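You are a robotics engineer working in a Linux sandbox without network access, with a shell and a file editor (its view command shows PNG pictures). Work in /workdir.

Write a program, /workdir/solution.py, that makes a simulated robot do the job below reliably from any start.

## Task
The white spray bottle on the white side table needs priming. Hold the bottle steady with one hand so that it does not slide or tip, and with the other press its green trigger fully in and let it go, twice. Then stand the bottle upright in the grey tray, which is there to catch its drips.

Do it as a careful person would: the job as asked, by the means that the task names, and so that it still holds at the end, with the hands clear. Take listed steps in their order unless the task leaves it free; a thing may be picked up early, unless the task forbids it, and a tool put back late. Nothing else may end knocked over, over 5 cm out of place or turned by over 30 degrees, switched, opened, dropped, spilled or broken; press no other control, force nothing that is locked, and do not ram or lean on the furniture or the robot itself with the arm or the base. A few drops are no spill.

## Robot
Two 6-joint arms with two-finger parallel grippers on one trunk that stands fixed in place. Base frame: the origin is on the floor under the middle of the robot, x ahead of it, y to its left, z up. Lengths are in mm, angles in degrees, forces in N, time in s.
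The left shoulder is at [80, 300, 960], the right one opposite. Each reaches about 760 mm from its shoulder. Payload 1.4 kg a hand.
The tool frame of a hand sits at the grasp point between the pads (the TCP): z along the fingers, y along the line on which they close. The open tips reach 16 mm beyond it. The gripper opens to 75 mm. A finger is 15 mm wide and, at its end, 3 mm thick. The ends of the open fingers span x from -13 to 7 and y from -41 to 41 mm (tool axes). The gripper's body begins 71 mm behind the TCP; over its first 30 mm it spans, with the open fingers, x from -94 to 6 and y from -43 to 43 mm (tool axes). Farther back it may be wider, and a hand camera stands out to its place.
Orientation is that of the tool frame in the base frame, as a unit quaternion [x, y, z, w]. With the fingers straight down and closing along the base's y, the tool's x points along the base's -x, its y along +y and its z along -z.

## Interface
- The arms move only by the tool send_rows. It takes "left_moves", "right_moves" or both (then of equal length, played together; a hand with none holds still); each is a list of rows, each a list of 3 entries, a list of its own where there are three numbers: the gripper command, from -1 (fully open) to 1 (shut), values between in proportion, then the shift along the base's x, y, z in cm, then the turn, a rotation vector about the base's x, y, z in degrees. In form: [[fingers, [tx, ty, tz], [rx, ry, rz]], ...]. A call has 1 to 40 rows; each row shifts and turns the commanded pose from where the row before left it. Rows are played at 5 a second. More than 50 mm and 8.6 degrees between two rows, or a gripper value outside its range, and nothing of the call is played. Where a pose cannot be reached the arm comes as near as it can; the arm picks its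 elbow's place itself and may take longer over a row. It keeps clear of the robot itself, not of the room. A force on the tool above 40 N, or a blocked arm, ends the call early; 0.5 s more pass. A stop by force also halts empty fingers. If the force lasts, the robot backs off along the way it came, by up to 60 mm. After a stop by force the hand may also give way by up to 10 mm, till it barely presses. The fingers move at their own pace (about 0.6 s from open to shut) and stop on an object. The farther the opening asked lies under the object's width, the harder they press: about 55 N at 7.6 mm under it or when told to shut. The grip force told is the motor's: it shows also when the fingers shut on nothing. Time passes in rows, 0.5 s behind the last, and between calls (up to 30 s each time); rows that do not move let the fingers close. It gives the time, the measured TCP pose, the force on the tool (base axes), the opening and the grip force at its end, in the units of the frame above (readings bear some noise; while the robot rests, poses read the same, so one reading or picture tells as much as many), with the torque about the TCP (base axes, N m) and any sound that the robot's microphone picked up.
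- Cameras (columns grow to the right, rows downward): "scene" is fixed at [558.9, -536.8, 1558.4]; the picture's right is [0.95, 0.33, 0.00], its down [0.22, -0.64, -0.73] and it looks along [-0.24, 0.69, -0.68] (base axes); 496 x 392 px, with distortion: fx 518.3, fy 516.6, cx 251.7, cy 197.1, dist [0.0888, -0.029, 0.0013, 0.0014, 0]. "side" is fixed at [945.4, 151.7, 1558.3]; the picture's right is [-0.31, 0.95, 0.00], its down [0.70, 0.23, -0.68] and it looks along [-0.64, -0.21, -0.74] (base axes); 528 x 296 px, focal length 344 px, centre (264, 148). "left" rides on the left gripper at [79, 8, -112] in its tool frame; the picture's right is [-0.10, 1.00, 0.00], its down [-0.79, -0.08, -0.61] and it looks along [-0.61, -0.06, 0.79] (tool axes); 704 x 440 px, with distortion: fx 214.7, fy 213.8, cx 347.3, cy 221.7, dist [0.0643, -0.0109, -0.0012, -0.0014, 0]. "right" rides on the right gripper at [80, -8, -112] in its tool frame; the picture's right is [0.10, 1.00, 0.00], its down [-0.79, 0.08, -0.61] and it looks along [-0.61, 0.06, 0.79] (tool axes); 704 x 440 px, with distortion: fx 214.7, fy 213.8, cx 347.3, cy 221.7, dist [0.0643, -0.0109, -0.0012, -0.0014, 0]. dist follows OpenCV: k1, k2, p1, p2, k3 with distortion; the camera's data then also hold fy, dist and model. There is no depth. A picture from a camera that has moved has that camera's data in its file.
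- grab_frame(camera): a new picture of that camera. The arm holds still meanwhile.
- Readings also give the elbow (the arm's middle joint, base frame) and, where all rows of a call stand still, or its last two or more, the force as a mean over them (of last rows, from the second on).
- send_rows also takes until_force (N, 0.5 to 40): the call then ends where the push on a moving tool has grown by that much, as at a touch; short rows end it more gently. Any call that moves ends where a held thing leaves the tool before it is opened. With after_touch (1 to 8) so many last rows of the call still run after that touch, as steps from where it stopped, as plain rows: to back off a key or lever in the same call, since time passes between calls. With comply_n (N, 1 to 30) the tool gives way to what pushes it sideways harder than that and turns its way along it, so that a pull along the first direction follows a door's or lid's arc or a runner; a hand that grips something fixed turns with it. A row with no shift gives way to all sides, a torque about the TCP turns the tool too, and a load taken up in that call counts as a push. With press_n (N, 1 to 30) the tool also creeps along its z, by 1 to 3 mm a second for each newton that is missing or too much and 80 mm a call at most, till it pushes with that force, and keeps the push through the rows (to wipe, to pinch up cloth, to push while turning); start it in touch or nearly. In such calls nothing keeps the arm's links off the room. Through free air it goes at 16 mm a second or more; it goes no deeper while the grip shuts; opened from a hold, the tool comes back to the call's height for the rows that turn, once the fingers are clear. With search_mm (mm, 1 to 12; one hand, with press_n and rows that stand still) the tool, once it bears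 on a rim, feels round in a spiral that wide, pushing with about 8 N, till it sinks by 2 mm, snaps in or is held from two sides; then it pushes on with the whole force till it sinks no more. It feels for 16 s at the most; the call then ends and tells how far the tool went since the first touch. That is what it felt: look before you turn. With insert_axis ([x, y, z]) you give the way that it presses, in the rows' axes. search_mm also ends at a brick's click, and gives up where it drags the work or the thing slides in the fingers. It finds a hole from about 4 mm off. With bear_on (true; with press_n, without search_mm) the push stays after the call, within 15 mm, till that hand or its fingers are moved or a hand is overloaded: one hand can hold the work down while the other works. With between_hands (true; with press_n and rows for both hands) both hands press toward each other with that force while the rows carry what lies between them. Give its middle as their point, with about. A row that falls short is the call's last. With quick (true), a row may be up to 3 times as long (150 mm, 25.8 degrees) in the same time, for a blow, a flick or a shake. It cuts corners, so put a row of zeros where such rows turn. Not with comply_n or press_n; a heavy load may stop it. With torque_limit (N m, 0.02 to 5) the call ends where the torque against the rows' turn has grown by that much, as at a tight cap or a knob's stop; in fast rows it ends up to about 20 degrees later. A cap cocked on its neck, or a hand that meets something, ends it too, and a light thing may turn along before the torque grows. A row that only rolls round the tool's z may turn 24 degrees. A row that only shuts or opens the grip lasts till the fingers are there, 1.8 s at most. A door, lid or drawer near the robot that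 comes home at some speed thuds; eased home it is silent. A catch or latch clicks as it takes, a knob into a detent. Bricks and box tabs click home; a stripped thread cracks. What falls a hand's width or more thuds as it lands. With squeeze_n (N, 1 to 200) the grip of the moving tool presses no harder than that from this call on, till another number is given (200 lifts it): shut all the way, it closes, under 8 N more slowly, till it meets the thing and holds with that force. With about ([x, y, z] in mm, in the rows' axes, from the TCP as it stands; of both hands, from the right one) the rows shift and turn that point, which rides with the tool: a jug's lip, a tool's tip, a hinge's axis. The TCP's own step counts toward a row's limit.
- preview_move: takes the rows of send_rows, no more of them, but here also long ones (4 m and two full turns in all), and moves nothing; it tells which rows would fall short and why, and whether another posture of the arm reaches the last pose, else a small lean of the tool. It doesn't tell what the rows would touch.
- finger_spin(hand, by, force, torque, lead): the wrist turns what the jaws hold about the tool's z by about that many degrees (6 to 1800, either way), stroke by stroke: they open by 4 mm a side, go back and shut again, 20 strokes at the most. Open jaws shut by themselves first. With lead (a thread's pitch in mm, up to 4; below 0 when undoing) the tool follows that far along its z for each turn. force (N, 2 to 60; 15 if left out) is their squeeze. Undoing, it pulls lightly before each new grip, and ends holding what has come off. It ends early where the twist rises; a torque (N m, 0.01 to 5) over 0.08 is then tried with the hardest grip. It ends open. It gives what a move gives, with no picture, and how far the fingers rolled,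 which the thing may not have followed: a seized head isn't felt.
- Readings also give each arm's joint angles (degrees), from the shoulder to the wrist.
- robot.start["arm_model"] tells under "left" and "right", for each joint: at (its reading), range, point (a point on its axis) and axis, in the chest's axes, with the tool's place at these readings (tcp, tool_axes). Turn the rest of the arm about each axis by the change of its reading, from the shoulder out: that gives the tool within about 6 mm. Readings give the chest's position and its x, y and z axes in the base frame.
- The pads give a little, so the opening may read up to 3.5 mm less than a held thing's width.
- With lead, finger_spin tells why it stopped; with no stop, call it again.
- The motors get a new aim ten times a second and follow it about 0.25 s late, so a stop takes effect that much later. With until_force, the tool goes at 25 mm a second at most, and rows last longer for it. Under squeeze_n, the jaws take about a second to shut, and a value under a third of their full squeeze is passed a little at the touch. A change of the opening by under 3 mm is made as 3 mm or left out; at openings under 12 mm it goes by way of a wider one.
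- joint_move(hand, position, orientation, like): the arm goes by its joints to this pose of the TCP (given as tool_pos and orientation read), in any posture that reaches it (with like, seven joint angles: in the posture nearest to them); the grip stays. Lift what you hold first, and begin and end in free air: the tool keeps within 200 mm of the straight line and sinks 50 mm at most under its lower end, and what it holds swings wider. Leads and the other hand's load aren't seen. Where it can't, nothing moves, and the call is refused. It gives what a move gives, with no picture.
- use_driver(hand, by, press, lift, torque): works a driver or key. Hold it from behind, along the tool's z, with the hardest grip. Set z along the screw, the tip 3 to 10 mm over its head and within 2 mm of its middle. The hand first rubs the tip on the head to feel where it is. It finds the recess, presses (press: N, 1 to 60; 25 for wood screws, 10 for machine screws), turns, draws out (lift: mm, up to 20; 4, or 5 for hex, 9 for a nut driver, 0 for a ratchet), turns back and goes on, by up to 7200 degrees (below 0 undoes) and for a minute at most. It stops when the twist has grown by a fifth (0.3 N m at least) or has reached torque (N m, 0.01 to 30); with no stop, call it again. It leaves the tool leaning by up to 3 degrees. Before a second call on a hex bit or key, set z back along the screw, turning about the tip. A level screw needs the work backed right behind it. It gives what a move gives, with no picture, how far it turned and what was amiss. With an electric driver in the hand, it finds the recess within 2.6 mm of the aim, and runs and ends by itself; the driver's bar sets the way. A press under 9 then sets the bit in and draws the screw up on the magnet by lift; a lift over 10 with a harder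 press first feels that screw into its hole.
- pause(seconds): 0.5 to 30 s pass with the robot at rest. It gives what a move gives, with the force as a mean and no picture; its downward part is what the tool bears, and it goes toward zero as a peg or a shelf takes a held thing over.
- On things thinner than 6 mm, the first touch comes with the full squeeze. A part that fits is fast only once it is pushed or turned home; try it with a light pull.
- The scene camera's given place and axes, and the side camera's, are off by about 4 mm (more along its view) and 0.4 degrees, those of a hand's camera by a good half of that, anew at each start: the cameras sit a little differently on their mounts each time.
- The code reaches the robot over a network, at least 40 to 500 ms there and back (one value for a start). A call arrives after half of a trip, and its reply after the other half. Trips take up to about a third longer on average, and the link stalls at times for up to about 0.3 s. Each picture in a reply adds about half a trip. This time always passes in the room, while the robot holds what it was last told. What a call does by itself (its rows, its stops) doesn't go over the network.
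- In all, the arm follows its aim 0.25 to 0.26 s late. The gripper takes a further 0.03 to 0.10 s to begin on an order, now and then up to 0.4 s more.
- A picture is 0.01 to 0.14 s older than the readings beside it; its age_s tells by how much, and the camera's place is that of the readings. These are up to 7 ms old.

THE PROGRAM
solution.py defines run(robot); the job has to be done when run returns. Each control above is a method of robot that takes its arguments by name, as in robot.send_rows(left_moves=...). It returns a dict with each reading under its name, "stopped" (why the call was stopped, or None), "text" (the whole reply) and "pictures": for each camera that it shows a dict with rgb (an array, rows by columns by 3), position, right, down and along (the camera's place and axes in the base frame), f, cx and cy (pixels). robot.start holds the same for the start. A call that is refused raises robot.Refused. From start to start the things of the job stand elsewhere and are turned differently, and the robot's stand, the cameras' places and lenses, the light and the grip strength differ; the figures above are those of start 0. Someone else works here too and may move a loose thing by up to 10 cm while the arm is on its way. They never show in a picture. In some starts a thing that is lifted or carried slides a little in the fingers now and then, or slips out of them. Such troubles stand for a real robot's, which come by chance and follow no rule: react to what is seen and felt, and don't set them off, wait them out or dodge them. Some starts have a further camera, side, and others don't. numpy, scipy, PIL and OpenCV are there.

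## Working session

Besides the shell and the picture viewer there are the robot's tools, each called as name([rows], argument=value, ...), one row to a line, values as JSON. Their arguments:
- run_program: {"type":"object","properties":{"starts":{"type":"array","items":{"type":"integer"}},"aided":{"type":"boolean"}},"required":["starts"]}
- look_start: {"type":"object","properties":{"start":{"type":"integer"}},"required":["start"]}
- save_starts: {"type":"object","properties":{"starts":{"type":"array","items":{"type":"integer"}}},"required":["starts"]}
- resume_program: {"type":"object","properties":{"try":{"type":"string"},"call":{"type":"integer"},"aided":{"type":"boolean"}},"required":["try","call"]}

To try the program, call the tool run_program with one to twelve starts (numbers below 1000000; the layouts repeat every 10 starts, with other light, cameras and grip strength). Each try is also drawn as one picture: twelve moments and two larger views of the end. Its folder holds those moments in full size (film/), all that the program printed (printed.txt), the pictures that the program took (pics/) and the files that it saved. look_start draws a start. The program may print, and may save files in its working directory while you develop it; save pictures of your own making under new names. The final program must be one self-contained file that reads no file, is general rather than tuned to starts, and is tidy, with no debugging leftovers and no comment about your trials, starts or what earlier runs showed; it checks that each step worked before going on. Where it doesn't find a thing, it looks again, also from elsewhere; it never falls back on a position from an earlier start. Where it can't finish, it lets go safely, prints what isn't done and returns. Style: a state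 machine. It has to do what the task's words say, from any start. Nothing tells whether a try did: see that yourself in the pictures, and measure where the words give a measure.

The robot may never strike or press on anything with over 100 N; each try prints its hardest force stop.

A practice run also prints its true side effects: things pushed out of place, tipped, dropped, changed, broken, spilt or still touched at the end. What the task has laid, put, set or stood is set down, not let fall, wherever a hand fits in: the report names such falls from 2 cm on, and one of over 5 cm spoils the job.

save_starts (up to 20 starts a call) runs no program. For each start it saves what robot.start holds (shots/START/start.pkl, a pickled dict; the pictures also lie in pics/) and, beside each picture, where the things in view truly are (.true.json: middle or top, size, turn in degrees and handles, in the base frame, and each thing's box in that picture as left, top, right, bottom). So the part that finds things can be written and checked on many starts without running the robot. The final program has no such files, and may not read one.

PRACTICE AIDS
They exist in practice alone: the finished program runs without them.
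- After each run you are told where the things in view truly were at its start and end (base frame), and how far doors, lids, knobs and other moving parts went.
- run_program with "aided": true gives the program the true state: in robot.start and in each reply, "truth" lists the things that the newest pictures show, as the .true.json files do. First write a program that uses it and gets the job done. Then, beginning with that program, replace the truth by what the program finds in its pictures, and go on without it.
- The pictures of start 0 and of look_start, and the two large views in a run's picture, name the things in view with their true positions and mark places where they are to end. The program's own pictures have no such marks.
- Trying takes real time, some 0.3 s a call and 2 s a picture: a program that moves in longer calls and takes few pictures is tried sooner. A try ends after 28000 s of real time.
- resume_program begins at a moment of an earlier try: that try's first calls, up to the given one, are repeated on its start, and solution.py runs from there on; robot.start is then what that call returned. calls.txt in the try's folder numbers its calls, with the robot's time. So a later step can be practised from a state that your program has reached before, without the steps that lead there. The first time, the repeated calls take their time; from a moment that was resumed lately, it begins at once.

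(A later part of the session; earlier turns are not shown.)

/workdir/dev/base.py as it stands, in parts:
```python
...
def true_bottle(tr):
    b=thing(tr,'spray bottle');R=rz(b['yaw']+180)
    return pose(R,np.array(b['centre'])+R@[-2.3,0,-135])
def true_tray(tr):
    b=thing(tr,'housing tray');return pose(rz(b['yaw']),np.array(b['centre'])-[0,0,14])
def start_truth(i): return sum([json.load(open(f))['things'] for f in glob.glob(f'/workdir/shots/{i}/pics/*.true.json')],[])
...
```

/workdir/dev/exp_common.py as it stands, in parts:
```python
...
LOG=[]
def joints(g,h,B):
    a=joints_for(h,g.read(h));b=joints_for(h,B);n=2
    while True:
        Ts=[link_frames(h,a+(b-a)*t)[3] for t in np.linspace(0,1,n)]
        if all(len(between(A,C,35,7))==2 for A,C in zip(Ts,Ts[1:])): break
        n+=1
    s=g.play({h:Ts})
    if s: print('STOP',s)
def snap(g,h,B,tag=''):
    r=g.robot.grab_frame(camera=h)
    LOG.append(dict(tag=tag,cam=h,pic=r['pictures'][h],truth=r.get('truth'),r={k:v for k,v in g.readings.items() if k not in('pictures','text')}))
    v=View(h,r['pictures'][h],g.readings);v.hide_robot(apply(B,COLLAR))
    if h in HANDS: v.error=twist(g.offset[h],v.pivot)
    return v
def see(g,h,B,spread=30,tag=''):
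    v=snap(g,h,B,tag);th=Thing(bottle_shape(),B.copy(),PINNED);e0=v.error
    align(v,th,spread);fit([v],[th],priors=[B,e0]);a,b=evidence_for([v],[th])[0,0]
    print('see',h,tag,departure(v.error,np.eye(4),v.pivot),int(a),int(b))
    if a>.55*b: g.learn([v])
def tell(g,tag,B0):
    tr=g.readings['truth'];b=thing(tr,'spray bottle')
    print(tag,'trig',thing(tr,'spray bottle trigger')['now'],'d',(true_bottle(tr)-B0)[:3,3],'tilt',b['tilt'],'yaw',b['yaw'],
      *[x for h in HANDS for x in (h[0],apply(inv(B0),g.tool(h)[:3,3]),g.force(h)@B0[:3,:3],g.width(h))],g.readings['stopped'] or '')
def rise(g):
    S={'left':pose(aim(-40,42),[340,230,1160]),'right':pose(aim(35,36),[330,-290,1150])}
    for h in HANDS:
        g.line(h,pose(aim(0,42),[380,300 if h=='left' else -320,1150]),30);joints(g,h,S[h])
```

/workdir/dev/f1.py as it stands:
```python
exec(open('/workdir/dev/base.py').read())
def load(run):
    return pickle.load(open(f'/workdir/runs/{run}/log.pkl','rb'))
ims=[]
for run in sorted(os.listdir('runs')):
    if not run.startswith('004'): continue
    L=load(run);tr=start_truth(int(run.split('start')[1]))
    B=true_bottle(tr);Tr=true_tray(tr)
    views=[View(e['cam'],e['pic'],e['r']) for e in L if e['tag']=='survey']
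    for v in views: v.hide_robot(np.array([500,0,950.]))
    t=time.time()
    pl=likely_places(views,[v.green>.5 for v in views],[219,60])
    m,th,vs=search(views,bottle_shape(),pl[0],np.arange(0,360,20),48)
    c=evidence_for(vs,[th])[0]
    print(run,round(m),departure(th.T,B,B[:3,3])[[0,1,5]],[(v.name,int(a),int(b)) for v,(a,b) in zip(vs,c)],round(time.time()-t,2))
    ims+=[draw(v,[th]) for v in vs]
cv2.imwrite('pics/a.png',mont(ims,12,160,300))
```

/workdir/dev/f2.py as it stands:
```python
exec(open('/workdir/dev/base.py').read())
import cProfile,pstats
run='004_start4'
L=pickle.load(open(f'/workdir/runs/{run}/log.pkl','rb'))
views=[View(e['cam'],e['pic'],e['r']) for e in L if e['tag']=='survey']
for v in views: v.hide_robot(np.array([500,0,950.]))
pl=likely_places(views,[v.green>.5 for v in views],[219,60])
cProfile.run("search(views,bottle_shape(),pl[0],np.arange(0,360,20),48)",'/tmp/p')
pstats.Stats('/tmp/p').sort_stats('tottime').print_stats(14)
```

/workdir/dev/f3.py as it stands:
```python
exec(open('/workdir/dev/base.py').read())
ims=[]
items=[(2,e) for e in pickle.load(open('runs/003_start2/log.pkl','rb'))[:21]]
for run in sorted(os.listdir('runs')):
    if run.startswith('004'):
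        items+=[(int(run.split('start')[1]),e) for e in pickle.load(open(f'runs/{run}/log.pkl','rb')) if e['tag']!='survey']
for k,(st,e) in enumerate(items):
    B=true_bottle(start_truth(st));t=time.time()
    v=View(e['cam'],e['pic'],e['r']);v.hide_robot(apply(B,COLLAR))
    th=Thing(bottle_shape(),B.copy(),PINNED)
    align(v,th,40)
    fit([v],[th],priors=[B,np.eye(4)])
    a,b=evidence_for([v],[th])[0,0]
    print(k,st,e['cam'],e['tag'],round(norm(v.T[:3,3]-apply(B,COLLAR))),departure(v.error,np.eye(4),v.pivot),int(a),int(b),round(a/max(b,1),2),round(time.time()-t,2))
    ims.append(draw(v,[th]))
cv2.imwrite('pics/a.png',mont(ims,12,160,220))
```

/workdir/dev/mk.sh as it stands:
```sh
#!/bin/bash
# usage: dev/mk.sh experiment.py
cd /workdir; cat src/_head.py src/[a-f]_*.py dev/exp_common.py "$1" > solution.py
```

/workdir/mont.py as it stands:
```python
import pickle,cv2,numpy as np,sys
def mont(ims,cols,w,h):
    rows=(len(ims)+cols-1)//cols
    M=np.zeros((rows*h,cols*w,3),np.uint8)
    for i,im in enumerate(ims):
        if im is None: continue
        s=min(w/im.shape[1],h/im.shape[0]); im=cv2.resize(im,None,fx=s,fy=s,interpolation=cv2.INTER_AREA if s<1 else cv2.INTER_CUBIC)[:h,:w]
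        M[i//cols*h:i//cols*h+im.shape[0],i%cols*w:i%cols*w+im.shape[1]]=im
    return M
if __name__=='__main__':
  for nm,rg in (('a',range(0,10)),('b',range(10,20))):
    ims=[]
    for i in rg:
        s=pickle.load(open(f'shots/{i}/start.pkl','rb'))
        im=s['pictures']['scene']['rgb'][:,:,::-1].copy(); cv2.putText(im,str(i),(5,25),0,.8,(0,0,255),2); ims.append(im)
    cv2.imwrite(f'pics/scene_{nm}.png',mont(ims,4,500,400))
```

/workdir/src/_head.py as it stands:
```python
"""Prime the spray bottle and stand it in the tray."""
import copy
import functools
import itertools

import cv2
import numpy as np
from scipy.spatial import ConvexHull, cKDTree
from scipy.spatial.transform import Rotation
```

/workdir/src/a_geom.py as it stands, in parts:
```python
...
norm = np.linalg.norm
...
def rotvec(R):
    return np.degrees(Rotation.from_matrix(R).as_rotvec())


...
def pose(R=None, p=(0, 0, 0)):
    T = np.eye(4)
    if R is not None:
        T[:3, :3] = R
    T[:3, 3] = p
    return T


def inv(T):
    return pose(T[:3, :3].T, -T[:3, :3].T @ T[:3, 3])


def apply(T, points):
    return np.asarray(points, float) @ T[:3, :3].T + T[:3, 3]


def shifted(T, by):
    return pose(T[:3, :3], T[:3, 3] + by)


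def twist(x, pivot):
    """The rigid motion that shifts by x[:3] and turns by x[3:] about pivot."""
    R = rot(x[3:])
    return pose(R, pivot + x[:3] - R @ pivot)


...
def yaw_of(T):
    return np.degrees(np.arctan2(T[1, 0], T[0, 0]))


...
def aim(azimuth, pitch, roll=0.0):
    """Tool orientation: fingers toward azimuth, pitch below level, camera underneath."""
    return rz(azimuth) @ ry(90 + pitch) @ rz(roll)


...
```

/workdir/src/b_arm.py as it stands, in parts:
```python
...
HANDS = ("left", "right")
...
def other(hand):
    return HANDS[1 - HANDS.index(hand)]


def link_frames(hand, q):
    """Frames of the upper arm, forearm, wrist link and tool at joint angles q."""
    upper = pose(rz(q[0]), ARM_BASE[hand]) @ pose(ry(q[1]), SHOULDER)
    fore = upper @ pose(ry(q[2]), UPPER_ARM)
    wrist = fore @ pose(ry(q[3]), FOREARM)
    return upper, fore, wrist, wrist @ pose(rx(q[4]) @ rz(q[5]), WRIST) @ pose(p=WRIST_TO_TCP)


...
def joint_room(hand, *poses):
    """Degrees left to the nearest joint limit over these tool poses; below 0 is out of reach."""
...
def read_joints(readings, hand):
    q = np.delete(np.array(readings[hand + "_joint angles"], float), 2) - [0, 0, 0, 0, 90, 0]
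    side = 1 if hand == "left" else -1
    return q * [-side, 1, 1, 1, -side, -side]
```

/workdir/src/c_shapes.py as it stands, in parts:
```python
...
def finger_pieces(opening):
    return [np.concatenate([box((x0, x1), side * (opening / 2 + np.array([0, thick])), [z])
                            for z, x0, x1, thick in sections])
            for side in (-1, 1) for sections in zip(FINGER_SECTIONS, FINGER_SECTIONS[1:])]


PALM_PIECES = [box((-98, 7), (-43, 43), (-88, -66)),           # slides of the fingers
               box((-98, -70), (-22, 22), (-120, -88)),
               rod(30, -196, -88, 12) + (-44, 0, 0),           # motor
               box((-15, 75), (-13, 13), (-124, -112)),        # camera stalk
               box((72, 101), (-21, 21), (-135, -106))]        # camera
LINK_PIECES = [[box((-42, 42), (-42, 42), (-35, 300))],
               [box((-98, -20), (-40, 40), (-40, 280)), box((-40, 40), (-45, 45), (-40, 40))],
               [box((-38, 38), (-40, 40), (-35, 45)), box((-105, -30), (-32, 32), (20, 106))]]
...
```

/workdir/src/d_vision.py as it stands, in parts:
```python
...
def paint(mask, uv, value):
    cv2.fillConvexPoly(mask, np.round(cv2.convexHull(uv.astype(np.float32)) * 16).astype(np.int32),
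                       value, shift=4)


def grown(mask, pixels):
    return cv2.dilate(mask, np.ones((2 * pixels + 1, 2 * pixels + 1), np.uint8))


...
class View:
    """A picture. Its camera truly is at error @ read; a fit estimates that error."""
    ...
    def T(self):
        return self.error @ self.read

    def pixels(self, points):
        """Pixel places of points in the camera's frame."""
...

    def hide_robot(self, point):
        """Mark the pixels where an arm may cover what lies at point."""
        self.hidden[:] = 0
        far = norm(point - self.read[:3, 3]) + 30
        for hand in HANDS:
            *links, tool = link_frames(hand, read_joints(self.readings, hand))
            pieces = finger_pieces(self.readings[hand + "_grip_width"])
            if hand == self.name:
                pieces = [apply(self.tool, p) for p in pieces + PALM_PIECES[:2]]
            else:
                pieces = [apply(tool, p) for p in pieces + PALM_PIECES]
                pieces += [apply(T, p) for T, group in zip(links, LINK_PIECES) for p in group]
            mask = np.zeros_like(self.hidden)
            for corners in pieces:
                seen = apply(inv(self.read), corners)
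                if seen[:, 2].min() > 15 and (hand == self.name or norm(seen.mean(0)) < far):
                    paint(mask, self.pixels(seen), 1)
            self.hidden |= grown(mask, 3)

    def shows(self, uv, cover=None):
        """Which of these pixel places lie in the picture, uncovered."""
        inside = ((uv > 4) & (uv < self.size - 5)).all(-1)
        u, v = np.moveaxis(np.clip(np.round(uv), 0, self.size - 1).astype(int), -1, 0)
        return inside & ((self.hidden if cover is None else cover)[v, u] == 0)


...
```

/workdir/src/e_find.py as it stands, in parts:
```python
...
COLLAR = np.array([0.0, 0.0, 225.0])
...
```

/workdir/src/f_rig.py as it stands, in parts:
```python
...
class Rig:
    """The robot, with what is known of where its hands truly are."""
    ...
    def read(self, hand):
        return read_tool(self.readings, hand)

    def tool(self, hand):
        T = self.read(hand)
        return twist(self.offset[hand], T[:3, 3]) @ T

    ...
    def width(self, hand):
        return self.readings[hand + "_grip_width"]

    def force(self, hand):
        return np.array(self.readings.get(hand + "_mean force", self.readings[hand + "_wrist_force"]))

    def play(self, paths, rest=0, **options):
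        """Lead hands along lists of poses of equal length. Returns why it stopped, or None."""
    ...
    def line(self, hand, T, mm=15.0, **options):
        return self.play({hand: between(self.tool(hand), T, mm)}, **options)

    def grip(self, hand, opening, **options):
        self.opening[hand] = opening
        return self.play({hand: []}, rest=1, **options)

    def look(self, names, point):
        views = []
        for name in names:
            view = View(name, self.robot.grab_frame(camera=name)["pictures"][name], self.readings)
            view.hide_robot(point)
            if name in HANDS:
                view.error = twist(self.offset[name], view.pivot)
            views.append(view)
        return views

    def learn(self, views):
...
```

run_program(starts=[0], aided=true)

```text
start 0: the program ran to its end; ended at 68 s after 57 calls; force stops 0; side effects: none; picture: runs/006_start0/film.png
truly, at the start (base frame, mm): spray bottle middle [418.0, -116.0, 955.0], turned -151.0 degrees; spray bottle trigger middle [450.0, -98.0, 1045.0], turned to -0.0 degrees (shut 0.0, open 20.0); housing tray top [575.0, 103.0, 823.0], turned -50.0 degrees; rubber stamp middle [621.0, 240.0, 859.0], turned -90.0 degrees; housing tray middle [575.0, 103.0, 834.0], turned -50.0 degrees; workpiece pallet middle [582.0, 590.0, 823.0], turned -90.0 degrees
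truly, at the end (base frame, mm): spray bottle middle [416.0, -111.0, 955.0], turned -150.0 degrees; spray bottle trigger middle [447.0, -92.0, 1045.0], turned to -0.0 degrees (shut 0.0, open 20.0); housing tray top [575.0, 103.0, 823.0], turned -50.0 degrees; housing tray middle [575.0, 103.0, 834.0], turned -50.0 degrees; rubber stamp middle [621.0, 240.0, 859.0], turned -90.0 degrees
truly, parts that move: spray bottle trigger turns from 0 (shut) to 20 (open) degrees: -0 at the start, -0 to -0 on the way, -0 at the end
 4.4   6.2 -15.4   1.6   3.9   0.1] 57 65
see left  [  4.8   7.2 -17.1   1.2   3.6  -0.7] 69 75
see left  [  3.3  11.  -18.3   0.6   3.2   0.6] 37 54
ready trig -0.0 d [ 2.  -2.9  0. ] tilt 1 yaw -153.0 l [ 62.2  -0.9 208.5] [-2.5  9.1 -3.4] 0.0 r [  0.3  -4.2 197. ] [-1.  -1.3  0.2] 32.0 
p0 trig -0.0 d [ 2.  -2.9  0. ] tilt 1 yaw -153.0 l [ 62.1  -1.1 208.6] [ 0.4  6.1 -1. ] 0.0 r [  0.3  -4.3 197.1] [-2.4 -0.9 -0.1] 32.0 
p1 trig -0.0 d [ 2.  -2.9  0. ] tilt 1 yaw -153.0 l [ 61.9  -1.7 208.5] [ 1.7  3.2 -0.2] 0.0 r [  0.3  -4.5 197.1] [-2.1 -0.6 -0.4] 32.0 
p2 trig -0.0 d [ 2.  -2.9  0. ] tilt 1 yaw -153.0 l [ 61.1  -2.1 208.4] [2.7 1.2 0.9] 0.0 r [  0.3  -4.8 197.1] [-2.1 -1.1  0.3] 32.0 
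p3 trig -0.0 d [ 3.  -2.9  0. ] tilt 1 yaw -153.0 l [ 58.6  -2.8 206.9] [ 3.3 -0.6  1.5] 0.0 r [  0.4  -4.8 197.3] [-2.5 -1.1  0.1] 32.0 
p4 trig -0.0 d [ 3.  -3.9  0. ] tilt 1 yaw -153.0 l [ 58.4  -3.1 207.1] [ 4.7 -1.3  1.9] 0.0 r [  0.4  -5.  197.3] [-2.6 -0.5  0. ] 32.0 
p5 trig -0.0 d [ 2.9 -3.9  0. ] tilt 1 yaw -154.0 l [ 58.4  -3.4 207. ] [ 4.5 -1.1  1.8] 0.0 r [  0.3  -5.1 197.3] [-2.6 -0.6  0.2] 32.0 
p6 trig -0.0 d [ 2.9 -3.9  0. ] tilt 1 yaw -154.0 l [ 58.4  -3.4 207.4] [ 6.4 -2.6  2.3] 0.0 r [  0.3  -5.1 197.3] [-3.  -0.5  0.3] 32.0 
p7 trig -0.0 d [ 2.9 -3.9  0. ] tilt 1 yaw -154.0 l [ 58.7  -3.4 207.9] [ 6.3 -3.6  1.4] 0.0 r [  0.3  -5.1 197.3] [-2.6 -0.9  0.2] 32.0 
p8 trig -0.0 d [ 2.9 -3.9  0. ] tilt 1 yaw -154.0 l [ 58.7  -3.4 208. ] [ 6.7 -2.7  1.2] 0.0 r [  0.3  -5.2 197.3] [-3.2 -0.6  0.4] 32.0 
p9 trig -0.0 d [ 2.9 -3.9  0. ] tilt 1 yaw -154.0 l [ 58.6  -3.1 208.2] [ 6.6 -0.8  1. ] 0.0 r [  0.3  -5.1 197.3] [-2.8 -1.1  0.5] 32.0 
p10 trig -0.0 d [ 3.  -3.9  0. ] tilt 1 yaw -153.0 l [ 58.6  -2.9 208.3] [ 8.  -3.8  1.5] 0.0 r [  0.3  -5.  197.3] [-3.  -0.6  0.6] 32.0 
p11 trig -0.0 d [ 3.  -3.9  0. ] tilt 1 yaw -153.0 l [ 58.4  -2.9 208.5] [ 8.5 -3.5  1.4] 0.0 r [  0.3  -5.  197.3] [-3.4 -0.9  0.7] 32.0 
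p12 trig -0.0 d [ 3.  -3.9  0. ] tilt 1 yaw -153.0 l [ 57.9  -2.2 208.2] [ 8.2 -0.9  0.6] 0.0 r [  0.3  -5.  197.3] [-3.9 -1.   0.6] 32.0 
p13 trig -0.0 d [ 3.  -3.9  0. ] tilt 1 yaw -153.0 l [ 57.7  -1.9 208.2] [ 8.9 -2.1  1.7] 0.0 r [  0.3  -5.1 197.3] [-3.9 -0.9  0.5] 32.0 
back trig -0.0 d [ 2.  -2.9  0. ] tilt 1 yaw -153.0 l [ 53.6   0.4 207.4] [ 2.1  6.9 -2.9] 0.0 r [  0.2  -4.6 197.2] [-4.5 -1.5  1. ] 32.0 
end trig -0.0 d [-2.  5.  0.] tilt 0 yaw -150.0 l [ 26.2  81.2 248.2] [ 1.  -3.8  0.7] 0.0 r [-91.6  -2.  228.6] [ 2.5 -2.7  3.7] 74.9
```

```bash
cd /workdir && head -14 runs/006_start0/printed.txt; sed -n '22,34p' runs/006_start0/calls.txt | cut -c1-260; cat > /tmp/t.py <<'E'
exec(open('/workdir/dev/base.py').read())
L=pickle.load(open('runs/006_start0/log.pkl','rb'))
print([e['tag'] for e in L])
cv2.imwrite('pics/a.png',mont([L[i]['pic']['rgb'][::-1,::-1,::-1][:,130:-130] for i in (3,4,7,8,9,-1)],3,600,600))
for e in L[8:]: print(e['r']['left_joint angles'],e['r']['left_tool_pos'],e['r']['stopped'])
E
python /tmp/t.py
```

```text
room 25.725477322901156
see right  [-1.1 -3.2 -8.8 -0.9  1.6  2.2] 37 39
see right  [ 2.5 -1.8 -8.8 -1.7  1.8  2.1] 44 45
see right  [ 1.6 -3.2 -9.1 -1.9  2.2  2.7] 49 58
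see right  [ 1.9 -3.4 -9.1 -1.8  2.   2.8] 39 57
at trig -0.0 d [0. 0. 0.] tilt 0 yaw -151.0 l [103.7 340.2 342.5] [ 0.9 -0.4 -1.2] 74.9 r [  0.1   0.6 196.7] [-4.1 -0.7 -0.6] 74.9 
shut trig -0.0 d [0. 0. 0.] tilt 0 yaw -151.0 l [103.6 340.  342.7] [ 0.6 -0.5 -0.7] 74.9 r [  1.1  -0.4 198.9] [-2.7 -0.5 -0.6] 32.0 
see right held [  1.2  -3.9 -11.3  -1.8   2.8   4.6] 22 37
room 60.12087889913089
see left  [  2.8   4.4 -12.2   1.8   4.    0.4] 70 80
see left  [  4.4   6.2 -15.4   1.6   3.9   0.1] 57 65
see left  [  4.8   7.2 -17.1   1.2   3.6  -0.7] 69 75
see left  [  3.3  11.  -18.3   0.6   3.2   0.6] 37 54
ready trig -0.0 d [ 2.  -2.9  0. ] tilt 1 yaw -153.0 l [ 62.2  -0.9 208.5] [-2.5  9.1 -3.4] 0.0 r [  0.3  -4.2 197. ] [-1.  -1.3  0.2] 32.0 
22 30.6 s grab_frame
23 33.0 s send_rows
24 33.2 s grab_frame
25 34.6 s send_rows
26 36.0 s send_rows
27 36.2 s grab_frame
28 37.8 s send_rows
29 38.0 s grab_frame
30 39.6 s send_rows
31 39.9 s grab_frame
32 41.4 s send_rows
33 41.7 s grab_frame
34 43.3 s send_rows
['', '', '', '', 'held', '', '', '', '', 'push0', 'push1', 'push2', 'push3', 'push4', 'push5', 'push6', 'push7', 'push8', 'push9', 'push10', 'push11', 'push12', 'push13']
[39.4, 19.7, 0.0, 94.4, -5.7, 71.0, -8.8] [466.3, -95.3, 1048.1] None
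[39.5, 20.8, 0.0, 92.5, -3.9, 70.9, -8.9] [467.6, -99.0, 1046.9] None
[39.8, 20.8, 0.0, 92.4, -3.9, 71.5, -8.8] [467.7, -99.6, 1046.8] None
[40.0, 20.8, 0.0, 92.4, -3.9, 72.2, -8.8] [467.2, -100.4, 1046.7] None
[40.4, 20.8, 0.0, 92.6, -3.9, 72.6, -8.8] [465.3, -102.2, 1045.2] None
[40.6, 20.8, 0.0, 92.6, -4.0, 73.0, -8.6] [465.3, -102.5, 1045.4] None
[40.8, 20.7, 0.0, 93.0, -4.7, 73.7, -8.5] [465.5, -102.8, 1045.3] None
[41.0, 20.5, 0.0, 93.4, -5.2, 74.5, -8.4] [465.5, -102.8, 1045.7] None
[41.2, 20.4, 0.0, 93.7, -5.6, 75.2, -8.3] [465.7, -102.7, 1046.2] None
[41.4, 20.3, 0.0, 94.0, -5.9, 75.9, -8.2] [465.7, -102.7, 1046.3] None
[41.6, 20.1, 0.0, 94.3, -6.2, 76.6, -8.1] [465.5, -102.5, 1046.5] None
[41.8, 19.9, 0.0, 94.5, -6.4, 77.4, -8.0] [465.4, -102.3, 1046.6] None
[42.0, 19.8, 0.0, 94.7, -6.6, 78.2, -7.9] [465.2, -102.4, 1046.8] None
[42.2, 19.6, 0.0, 94.9, -6.6, 78.7, -7.8] [464.4, -102.0, 1046.5] None
[42.3, 19.5, 0.0, 95.0, -6.6, 79.3, -7.6] [464.1, -101.9, 1046.5] None
```

View /workdir/pics/a.png

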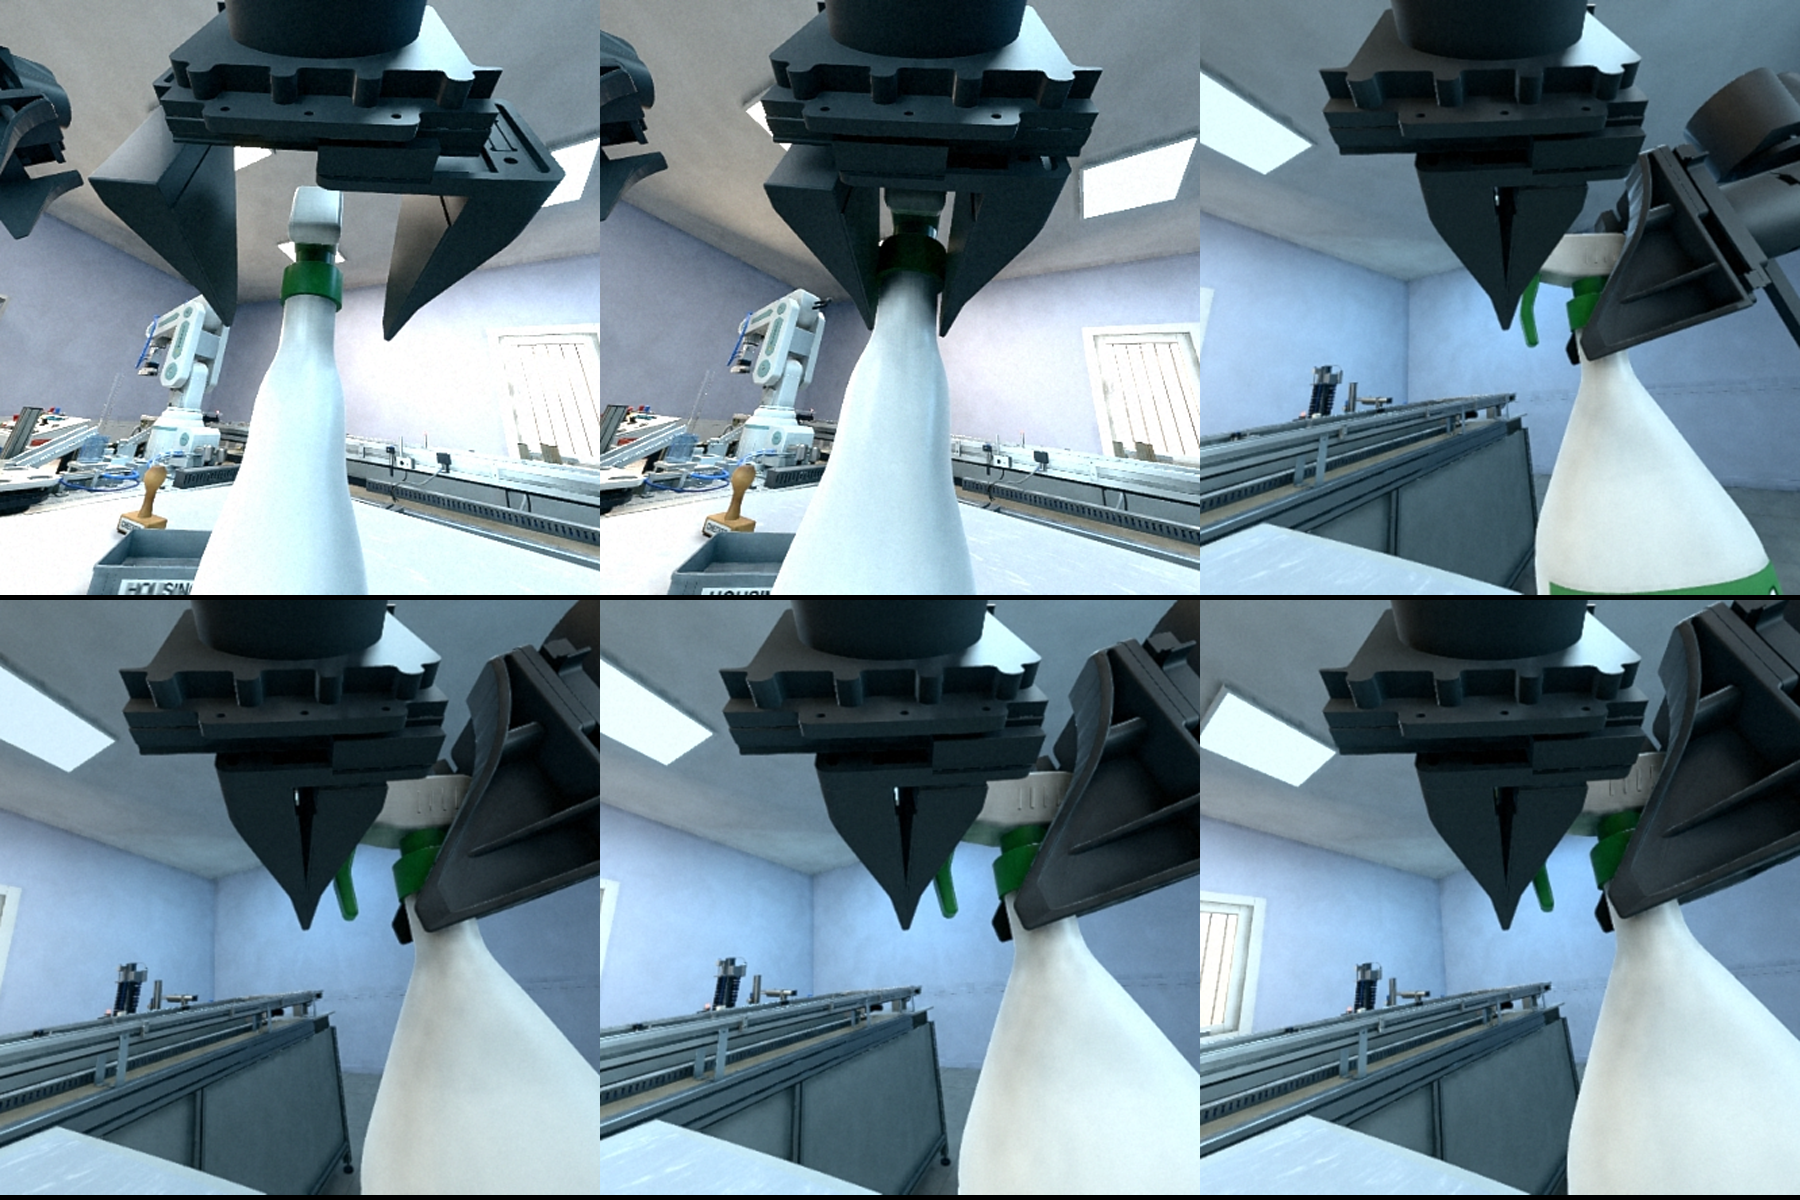

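View /workdir/runs/006_start0/film.png

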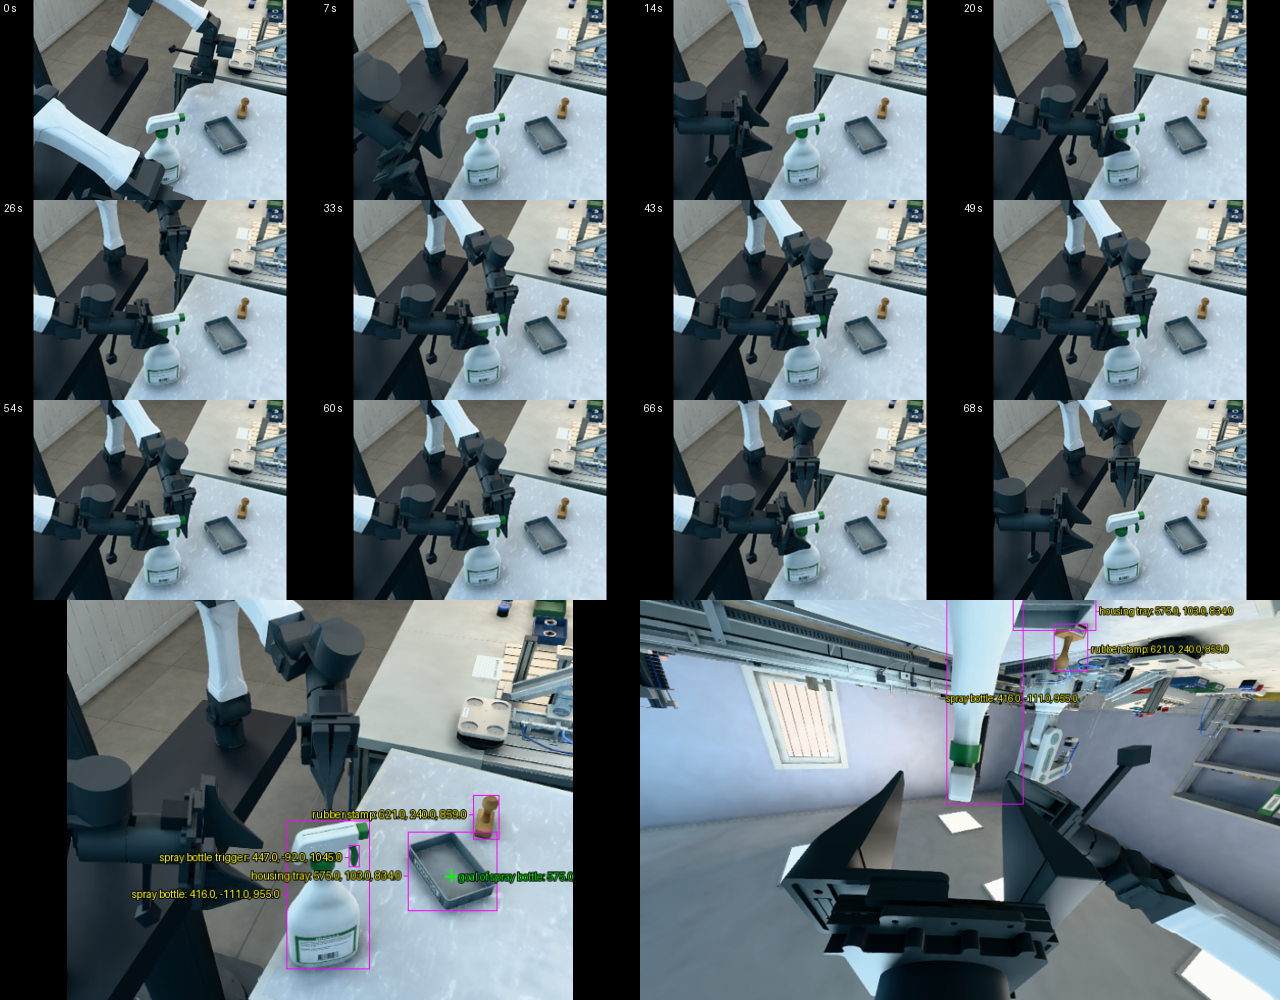

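```bash
cd /workdir && cat > dev/r1.py <<'E'
exec(open('/workdir/dev/base.py').read())
back=lambda T,d:T@pose(p=[0,0,-d])
def best(h,B,opts,d=70):
    r=[(joint_room(h,B@G,back(B@G,d)),k) for k,G in opts];return max(r,key=lambda x:x[0])
for i in range(10):
    B=true_bottle(start_truth(i));Tr=true_tray(start_truth(i))
    print(i,B[:2,3],round(yaw_of(B)),'tray',Tr[:2,3],round(yaw_of(Tr)))
    for h in HANDS:
        out=[]
        for gmax in(0,10,20,30):
            m,k=best(h,B,[((b+g,p),back(pose(aim(b+g,p),[14,0,200]),6)) for b in(90,-90) for g in range(-gmax,gmax+1,5) for p in(0,10,20)]);out.append(f'{m:4.0f} {k}')
        m,k=best(h,B,[((a,p),back(pose(aim(a,p),[0,0,90]),10)) for a in(0,180) for p in(10,15,20,25,30)]);out.append(f'| body {m:4.0f} {k}')
        m,k=best(h,B,[((a,p),pose(aim(a,p),[0,0,256])) for a in(0,180) for p in range(10,91,10)]);out.append(f'| head {m:4.0f} {k}')
        m,k=best(h,Tr,[((a,p),back(pose(aim(a,p),[0,0,110]),10)) for a in(0,180) for p in(10,15,20,25,30)]);out.append(f'| T body {m:4.0f} {k}')
        m,k=best(h,Tr,[((a,p),pose(aim(a,p),[0,0,280])) for a in(0,180) for p in range(10,91,10)]);out.append(f'head {m:4.0f} {k}')
        m,k=best(h,Tr,[((a,p),pose(aim(a,p),[0,0,220])) for a in(90,-90) for p in(0,10,20)]);out.append(f'side {m:4.0f} {k}')
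        print('  ',h[0],*out)
E
python dev/r1.py
```

```text
0 [ 416.  -117.1] 29 tray [575. 103.] -50
   l   62 (-90, 20)   62 (-90, 20)   62 (-90, 20)   62 (-60, 20) | body  -90 (0, 10) | head  -90 (0, 10) | T body   52 (0, 30) head   47 (0, 20) side    9 (90, 10)
   r  -90 (90, 0)  -49 (-80, 20)  -19 (-70, 20)   13 (-60, 20) | body   25 (0, 30) | head   56 (0, 30) | T body  -90 (0, 10) head  -90 (0, 10) side   54 (90, 10)
1 [ 393.8 -132.3] -17 tray [436. 220.] -90
   l   22 (-90, 20)   29 (-80, 20)   39 (-70, 20)   51 (-60, 20) | body   46 (0, 30) | head   39 (0, 20) | T body  -10 (0, 30) head  -90 (0, 10) side   39 (90, 20)
   r   20 (90, 20)   27 (80, 20)   38 (70, 20)   39 (65, 20) | body   32 (0, 30) | head   24 (0, 30) | T body   41 (180, 20) head   27 (180, 10) side   13 (90, 0)
2 [ 538.7 -108.4] 11 tray [692.  35.] 34
   l   32 (-90, 10)   45 (-80, 10)   59 (-70, 10)   63 (-60, 10) | body   26 (0, 20) | head   13 (0, 10) | T body  -90 (0, 10) head  -90 (0, 10) side   35 (-90, 0)
   r  -90 (90, 0)  -90 (80, 0)   19 (70, 20)   25 (60, 20) | body   49 (0, 30) | head   66 (0, 20) | T body   43 (0, 10) head  -90 (0, 10) side  -90 (90, 0)
3 [479.4   1.9] -126 tray [711. 109.] -31
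   l   52 (90, 20)   53 (100, 20)   57 (70, 20)   57 (70, 20) | body  -90 (0, 10) | head  -90 (0, 10) | T body   52 (0, 15) head   26 (0, 10) side  -90 (90, 0)
   r  -90 (90, 0)   11 (100, 20)   23 (110, 20)   31 (120, 20) | body   52 (180, 30) | head   60 (180, 20) | T body  -90 (0, 10) head  -90 (0, 10) side  -90 (90, 0)
4 [415.9 -94. ] -26 tray [585.  37.] 108
   l  -90 (90, 0)   20 (-80, 20)   26 (-70, 20)   35 (-60, 20) | body   58 (0, 30) | head   56 (0, 20) | T body   38 (180, 30) head   24 (180, 10) side   31 (-90, 20)
   r   32 (90, 20)   44 (80, 20)   44 (80, 20)   44 (80, 20) | body   29 (0, 30) | head   10 (0, 20) | T body  -90 (0, 10) head  -90 (0, 10) side   62 (-90, 10)
5 [445.4 -95.2] -127 tray [601. -83.] 42
   l   61 (90, 20)   63 (95, 20)   63 (95, 20)   63 (95, 20) | body  -90 (0, 10) | head  -90 (0, 10) | T body  -90 (0, 10) head  -90 (0, 10) side   48 (-90, 10)
   r   -5 (90, 20)   19 (100, 20)   24 (110, 20)   34 (120, 20) | body   40 (180, 30) | head   51 (180, 30) | T body   63 (0, 30) head   57 (0, 10) side  -90 (90, 0)
6 [420.7 -92.5] -139 tray [671. 127.] 92
   l   55 (90, 20)   57 (80, 20)   59 (75, 20)   59 (75, 20) | body  -90 (0, 10) | head  -90 (0, 10) | T body  -90 (0, 10) head  -90 (0, 10) side   57 (-90, 10)
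   r  -46 (90, 20)  -20 (100, 20)   10 (110, 20)   20 (120, 20) | body   29 (180, 30) | head   56 (180, 30) | T body  -90 (0, 10) head  -90 (0, 10) side  -90 (90, 0)
7 [ 355.8 -113.4] -15 tray [440.  47.] 154
   l   23 (-90, 20)   31 (-80, 20)   42 (-70, 20)   55 (-60, 20) | body   41 (0, 30) | head   38 (0, 30) | T body   39 (180, 30) head   61 (180, 20) side  -90 (90, 0)
   r   20 (90, 20)   28 (80, 20)   37 (70, 20)   37 (70, 20) | body   30 (0, 30) | head   19 (0, 20) | T body    1 (180, 30) head  -90 (0, 10) side   55 (-90, 20)
8 [412.8 -45.2] -20 tray [627. -29.] 59
   l  -28 (-90, 10)   20 (-80, 20)   26 (-70, 20)   36 (-60, 20) | body   51 (0, 30) | head   54 (0, 30) | T body  -90 (0, 10) head  -90 (0, 10) side   53 (-90, 10)
   r   33 (90, 20)   46 (80, 20)   46 (80, 20)   46 (80, 20) | body   29 (0, 30) | head   15 (0, 20) | T body   46 (0, 25) head   37 (0, 10) side   11 (-90, 10)
9 [478.2 -33.5] -167 tray [702. -47.] 49
   l   36 (90, 20)   48 (100, 20)   58 (110, 20)   58 (110, 20) | body   33 (180, 30) | head   24 (180, 20) | T body  -90 (0, 10) head  -90 (0, 10) side   26 (-90, 0)
   r  -90 (90, 0)   16 (-100, 20)   23 (-110, 20)   31 (-120, 20) | body   48 (180, 30) | head   58 (180, 20) | T body   44 (0, 10) head  -90 (0, 10) side  -90 (90, 0)
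```

```bash
cd /workdir && python - <<'E'
s=open('src/d_vision.py').read()
a=s.index("    def hide_robot(");b=s.index("    def shows(")
s=s[:a]+'''    def hide_robot(self, point, offsets):
        """Mark the pixels where an arm, off its readings by these twists, may cover point."""
        self.hidden = np.zeros_like(self.hidden)
        far = norm(point - self.T[:3, 3]) + 30
        for hand in HANDS:
            *links, tool = link_frames(hand, read_joints(self.readings, hand))
            pieces = finger_pieces(self.readings[hand + "_grip_width"])
            if hand == self.name:
                pieces = [apply(self.error @ self.tool, p) for p in pieces + PALM_PIECES[:2]]
            else:
                pieces = [apply(twist(offsets[hand], tool[:3, 3]) @ tool, p) for p in pieces + PALM_PIECES]
                pieces += [apply(T, p) for T, group in zip(links, LINK_PIECES) for p in group]
            mask = np.zeros_like(self.hidden)
            for corners in pieces:
                seen = apply(inv(self.T), corners)
                if seen[:, 2].min() > 15 and (hand == self.name or norm(seen.mean(0)) < far):
                    paint(mask, self.pixels(seen), 1)
            self.hidden |= grown(mask, 2 if hand == self.name else 4)

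'''+s[b:]
open('src/d_vision.py','w').write(s)
s=open('src/f_rig.py').read()
s=s.replace("""            view.hide_robot(point)
            if name in HANDS:
                view.error = twist(self.offset[name], view.pivot)
""","""            if name in HANDS:
                view.error = twist(self.offset[name], view.pivot)
            view.hide_robot(point, self.offset)
""")
open('src/f_rig.py','w').write(s)
s=open('dev/exp_common.py').read()
s=s.replace("v=View(h,r['pictures'][h],g.readings);v.hide_robot(apply(B,COLLAR))","v=View(h,r['pictures'][h],g.readings)").replace("    return v\n","    v.hide_robot(apply(B,COLLAR),g.offset)\n    return v\n")
s=s.replace("g.force(h)@B0[:3,:3],g.width(h))]","g.force(h)@B0[:3,:3],g.width(h),g.readings[h+'_finger_force'])]")
open('dev/exp_common.py','w').write(s)
E
sed -i 's/hide_robot(np.array(\[500,0,950.\]))/hide_robot(np.array([500,0,950.]),Z)/; s/hide_robot(apply(B,COLLAR))/hide_robot(apply(B,COLLAR),Z)/' dev/f1.py dev/f2.py dev/f3.py; echo "Z={h:np.zeros(6) for h in HANDS}" >> dev/base.py
cat > dev/e5.py <<'E'
def run(robot):
    g=Rig(robot);B=true_bottle(robot.start['truth']);psi=yaw_of(B)
    rise(g)
    back=lambda T,d:T@pose(p=[0,0,-d])
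    opts=[]
    for H in HANDS:
        for a in(0,180):
            for b in(90,-90):
                G=B@back(pose(aim(a,22),[0,0,80]),14);Q=B@back(pose(aim(b,12),[14,0,200]),6)
                opts.append((min(joint_room(H,G,back(G,90)),joint_room(other(H),Q,back(Q,90))),H,G,Q))
    m,H,G,Q=max(opts,key=lambda o:o[0]);P=other(H);print(m,H)
    joints(g,H,shifted(back(G,130),[0,0,90]));see(g,H,B,40)
    g.line(H,back(G,100));see(g,H,B)
    g.line(H,back(G,65));see(g,H,B,10)
    g.line(H,back(G,30),8);see(g,H,B,10)
    g.line(H,G,6);tell(g,'at',B)
    g.grip(H,0,squeeze_n=25);tell(g,'shut',B)
    see(g,H,B,10,'held')
    B=true_bottle(g.readings['truth'])
    joints(g,P,shifted(back(Q,130),[0,0,60]));see(g,P,B,40)
    g.line(P,back(Q,90));see(g,P,B)
    g.line(P,back(Q,45));see(g,P,B,10)
    g.line(P,back(Q,25),8);see(g,P,B,10)
    g.line(P,Q,8);see(g,P,B,10);g.line(P,Q,8);tell(g,'ready',B)
    for w in(68,64,60,56,52,48,44,0,75):
        g.grip(P,w);g.play({P:[]},rest=2);snap(g,P,B,f'w{w}');tell(g,f'w{w}',B)
    for f in(4,8,12,16,22,30):
        g.grip(P,0,squeeze_n=f);g.play({P:[]},rest=3);tell(g,f'f{f}',B)
    print([l for l in g.readings['text'].split('\n') if not l.startswith(('left','right','chest'))])
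    g.grip(P,75);g.line(P,back(Q,100));tell(g,'out',B)
    for k in range(3):
        g.line(H,shifted(G,[0,0,25]),5);g.play({H:[]},rest=3);snap(g,P,B,'lift');tell(g,'lift',B);print(rotvec(inv(G)[:3,:3]@g.tool(H)[:3,:3]))
    pickle.dump(LOG,open('log.pkl','wb'))
E
dev/mk.sh dev/e5.py
```

```text
(no output)
```

run_program(starts=[0], aided=true)

```text
start 0: the program ran to its end; ended at 91 s after 76 calls; force stops 0; side effects: spray is still touched; picture: runs/007_start0/film.png
truly, at the start (base frame, mm): spray bottle middle [418.0, -116.0, 955.0], turned -151.0 degrees; spray bottle trigger middle [450.0, -98.0, 1045.0], turned to -0.0 degrees (shut 0.0, open 20.0); housing tray top [575.0, 103.0, 823.0], turned -50.0 degrees; rubber stamp middle [621.0, 240.0, 859.0], turned -90.0 degrees; housing tray middle [575.0, 103.0, 834.0], turned -50.0 degrees; workpiece pallet middle [582.0, 590.0, 823.0], turned -90.0 degrees
truly, at the end (base frame, mm): spray bottle middle [405.0, -121.0, 955.0], turned -150.0 degrees; spray bottle trigger middle [438.0, -104.0, 1045.0], turned to -0.0 degrees (shut 0.0, open 20.0); housing tray top [575.0, 103.0, 823.0], turned -50.0 degrees; housing tray middle [575.0, 103.0, 834.0], turned -50.0 degrees; rubber stamp middle [621.0, 240.0, 859.0], turned -90.0 degrees
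truly, parts that move: spray bottle trigger turns from 0 (shut) to 20 (open) degrees: -0 at the start, -0 to 20 on the way, -0 at the end
[ 13.9   5.6 199.7] [-0.4  5.8  0.1] 61.1 7.2 r [-9.4 -2.4 89.9] [-3.2 -1.6 -0.1] 55.9 21.8 
w56 trig 10.9 d [ 3. -4.  0.] tilt 1 yaw -152.0 l [ 12.1   5.1 199.2] [-0.9  6.8  0.2] 56.9 10.4 r [-9.4 -2.5 89.9] [-2.3 -1.9 -0.1] 55.9 21.0 
w52 trig 17.6 d [ 3. -4.  0.] tilt 1 yaw -152.0 l [ 10.2   4.8 198.7] [-1.1  7.2  0. ] 53.3 13.2 r [-9.4 -2.8 90. ] [-2.8 -1.6  0. ] 55.9 21.7 
w48 trig 20.0 d [ 3.  -4.9  0. ] tilt 1 yaw -153.0 l [  9.3   4.5 198.4] [-1.2  6.2 -0.1] 51.0 25.6 r [-9.3 -3.  90. ] [-2.2 -0.7  0.5] 55.9 21.4 
w44 trig 20.0 d [ 3.  -4.9  0. ] tilt 1 yaw -153.0 l [  8.3   4.1 198.1] [-1.7  5.3 -0.1] 49.7 48.1 r [-9.4 -3.4 90.5] [-1.9 -0.7  0.2] 55.9 21.0 
w0 trig 20.0 d [ 3.  -4.9  0. ] tilt 1 yaw -153.0 l [  8.3   4.1 198. ] [-1.8  5.2  0.2] 49.7 47.9 r [-9.3 -3.5 90.5] [-2.3 -0.9 -0. ] 55.9 21.5 
w75 trig -0.0 d [ 3.  -4.9  0. ] tilt 1 yaw -153.0 l [ 19.    5.4 198.6] [ 0.3  6.  -0.2] 74.6 0.0 r [-9.5 -3.4 90.3] [-2.2 -1.5  0.2] 55.9 21.8 
f4 trig 2.8 d [ 3.  -4.9  0. ] tilt 1 yaw -153.0 l [ 14.    4.8 198.8] [-0.7  4.6 -0. ] 61.1 7.0 r [-9.5 -3.5 90.3] [-2.2 -1.4  0. ] 55.9 22.0 
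f8 trig 2.8 d [ 3.  -4.9  0. ] tilt 1 yaw -153.0 l [ 14.    4.8 198.8] [-0.6  4.7  0.1] 61.1 6.6 r [-9.5 -3.5 90.3] [-2.2 -1.2  0.1] 55.9 22.0 
f12 trig 6.1 d [ 3.  -4.9  0. ] tilt 1 yaw -153.0 l [ 12.8   4.3 198.6] [-0.2  4.4  0.6] 59.3 8.6 r [-9.5 -3.7 90.3] [-2.2 -1.3  0. ] 55.9 21.6 
f16 trig 14.7 d [ 4.  -4.9  0. ] tilt 1 yaw -153.0 l [ 10.7   4.2 198.2] [-0.7  3.7  0.6] 54.1 11.5 r [-9.5 -3.9 90.3] [-1.9 -1.2 -0.1] 55.9 21.8 
f22 trig 20.0 d [ 4.  -4.9  0. ] tilt 1 yaw -153.0 l [  9.8   4.3 198.2] [-1.2  3.6  0.7] 50.7 20.9 r [-9.4 -3.9 90.4] [-1.7 -1.2  0.4] 55.9 21.8 
f30 trig 20.0 d [ 4.  -4.9  0. ] tilt 1 yaw -153.0 l [ 10.    4.2 198.1] [-1.4  4.2  0.3] 50.4 26.7 r [-9.3 -4.  90.4] [-1.9 -1.3 -0.1] 55.9 21.8 
['time: 77.2']
out trig -0.0 d [ 2. -3.  0.] tilt 0 yaw -152.0 l [  8.1  95.6 224.3] [ 0.6 -3.9  0.6] 74.6 0.2 r [-9.6 -3.  90. ] [-2.7 -1.7  0.9] 55.9 21.7 
lift trig -0.0 d [-10.  -7.   0.] tilt 0 yaw -151.0 l [  8.2  95.6 224.1] [ 0.5 -3.6  0.3] 74.6 0.1 r [-21.1  -0.5  91. ] [ 1.4 -0.4 -5.7] 55.9 21.5 
[ 0.4  3.3 -0.1]
lift trig -0.0 d [-12.  -7.   0.] tilt 0 yaw -151.0 l [  8.2  95.9 223.9] [ 0.5 -3.1  0.2] 74.6 0.1 r [-21.8  -0.4  91.9] [ 0.6 -0.2 -8.3] 55.9 21.8 
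[ 0.4  4.1 -0.2]
lift trig -0.0 d [-13.  -5.   0.] tilt 1 yaw -150.0 l [  8.3  96.  223.8] [ 0.4 -3.   0.5] 74.6 0.1 r [-21.3   1.7  92.7] [-0.5  0.5 -6.9] 55.9 21.2 
[-0.7  4.   0.2]
```

```bash
cd /workdir && head -22 runs/007_start0/printed.txt
```

```text
11.35401578626562 right
see right  [-0.2 -2.6 -9.5 -0.4  1.2  2.1] 70 78
see right  [  4.   -1.4 -11.3  -0.1  -0.    1.9] 89 107
see right  [  4.1  -1.1 -10.2  -0.2   0.2   1.8] 74 85
see right  [ 4.4 -2.4 -8.1 -0.1  0.   1.7] 89 97
at trig -0.0 d [0. 0. 0.] tilt 0 yaw -151.0 l [102.2 340.7 344.2] [-1.5  0.  -2.2] 74.9 0.0 r [-13.4  -0.2  86.1] [-5.6 -0.1  0.4] 74.9 0.1 
shut trig -0.0 d [0. 0. 0.] tilt 0 yaw -151.0 l [102.2 340.7 344.2] [-0.5  0.2 -2. ] 74.9 0.1 r [-10.8  -0.3  88.6] [-2.8 -0.3  0.4] 55.9 21.9 
see right held [ 5.2 -1.9 -6.9 -0.6  0.8  1.6] 85 101
see left  [  3.5   4.5 -17.5   1.2   3.5   0.2] 101 105
see left  [  4.4   6.  -17.5   1.7   3.6   0.1] 94 101
see left  [  5.4   7.3 -18.6   1.8   3.4  -0.4] 126 140
see left  [  5.7   6.5 -18.8   1.9   3.3  -0.7] 98 127
see left  [  4.7   8.6 -19.    1.3   2.9  -0.4] 92 135
ready trig -0.0 d [ 3. -4.  0.] tilt 1 yaw -152.0 l [ 15.    6.9 201.4] [-1.2 12.1  0.3] 74.9 0.1 r [-9.4 -2.6 90. ] [-3.2 -1.1  0.3] 55.9 21.7 
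w68 trig -0.0 d [ 3. -3.  0.] tilt 1 yaw -152.0 l [ 15.2   6.  199.6] [-0.2  7.7 -0.1] 67.9 0.0 r [-9.5 -2.3 89.9] [-2.8 -1.6  0.1] 55.9 21.4 
w64 trig -0.0 d [ 3. -4.  0.] tilt 1 yaw -152.0 l [ 15.1   5.6 199.6] [-0.2  6.9  0.2] 63.7 0.1 r [-9.5 -2.3 89.9] [-3.  -1.4  0.2] 55.9 21.7 
w60 trig 3.3 d [ 3. -4.  0.] tilt 1 yaw -152.0 l [ 13.9   5.6 199.7] [-0.4  5.8  0.1] 61.1 7.2 r [-9.4 -2.4 89.9] [-3.2 -1.6 -0.1] 55.9 21.8 
w56 trig 10.9 d [ 3. -4.  0.] tilt 1 yaw -152.0 l [ 12.1   5.1 199.2] [-0.9  6.8  0.2] 56.9 10.4 r [-9.4 -2.5 89.9] [-2.3 -1.9 -0.1] 55.9 21.0 
w52 trig 17.6 d [ 3. -4.  0.] tilt 1 yaw -152.0 l [ 10.2   4.8 198.7] [-1.1  7.2  0. ] 53.3 13.2 r [-9.4 -2.8 90. ] [-2.8 -1.6  0. ] 55.9 21.7 
w48 trig 20.0 d [ 3.  -4.9  0. ] tilt 1 yaw -153.0 l [  9.3   4.5 198.4] [-1.2  6.2 -0.1] 51.0 25.6 r [-9.3 -3.  90. ] [-2.2 -0.7  0.5] 55.9 21.4 
w44 trig 20.0 d [ 3.  -4.9  0. ] tilt 1 yaw -153.0 l [  8.3   4.1 198.1] [-1.7  5.3 -0.1] 49.7 48.1 r [-9.4 -3.4 90.5] [-1.9 -0.7  0.2] 55.9 21.0 
w0 trig 20.0 d [ 3.  -4.9  0. ] tilt 1 yaw -153.0 l [  8.3   4.1 198. ] [-1.8  5.2  0.2] 49.7 47.9 r [-9.3 -3.5 90.5] [-2.3 -0.9 -0. ] 55.9 21.5 
```

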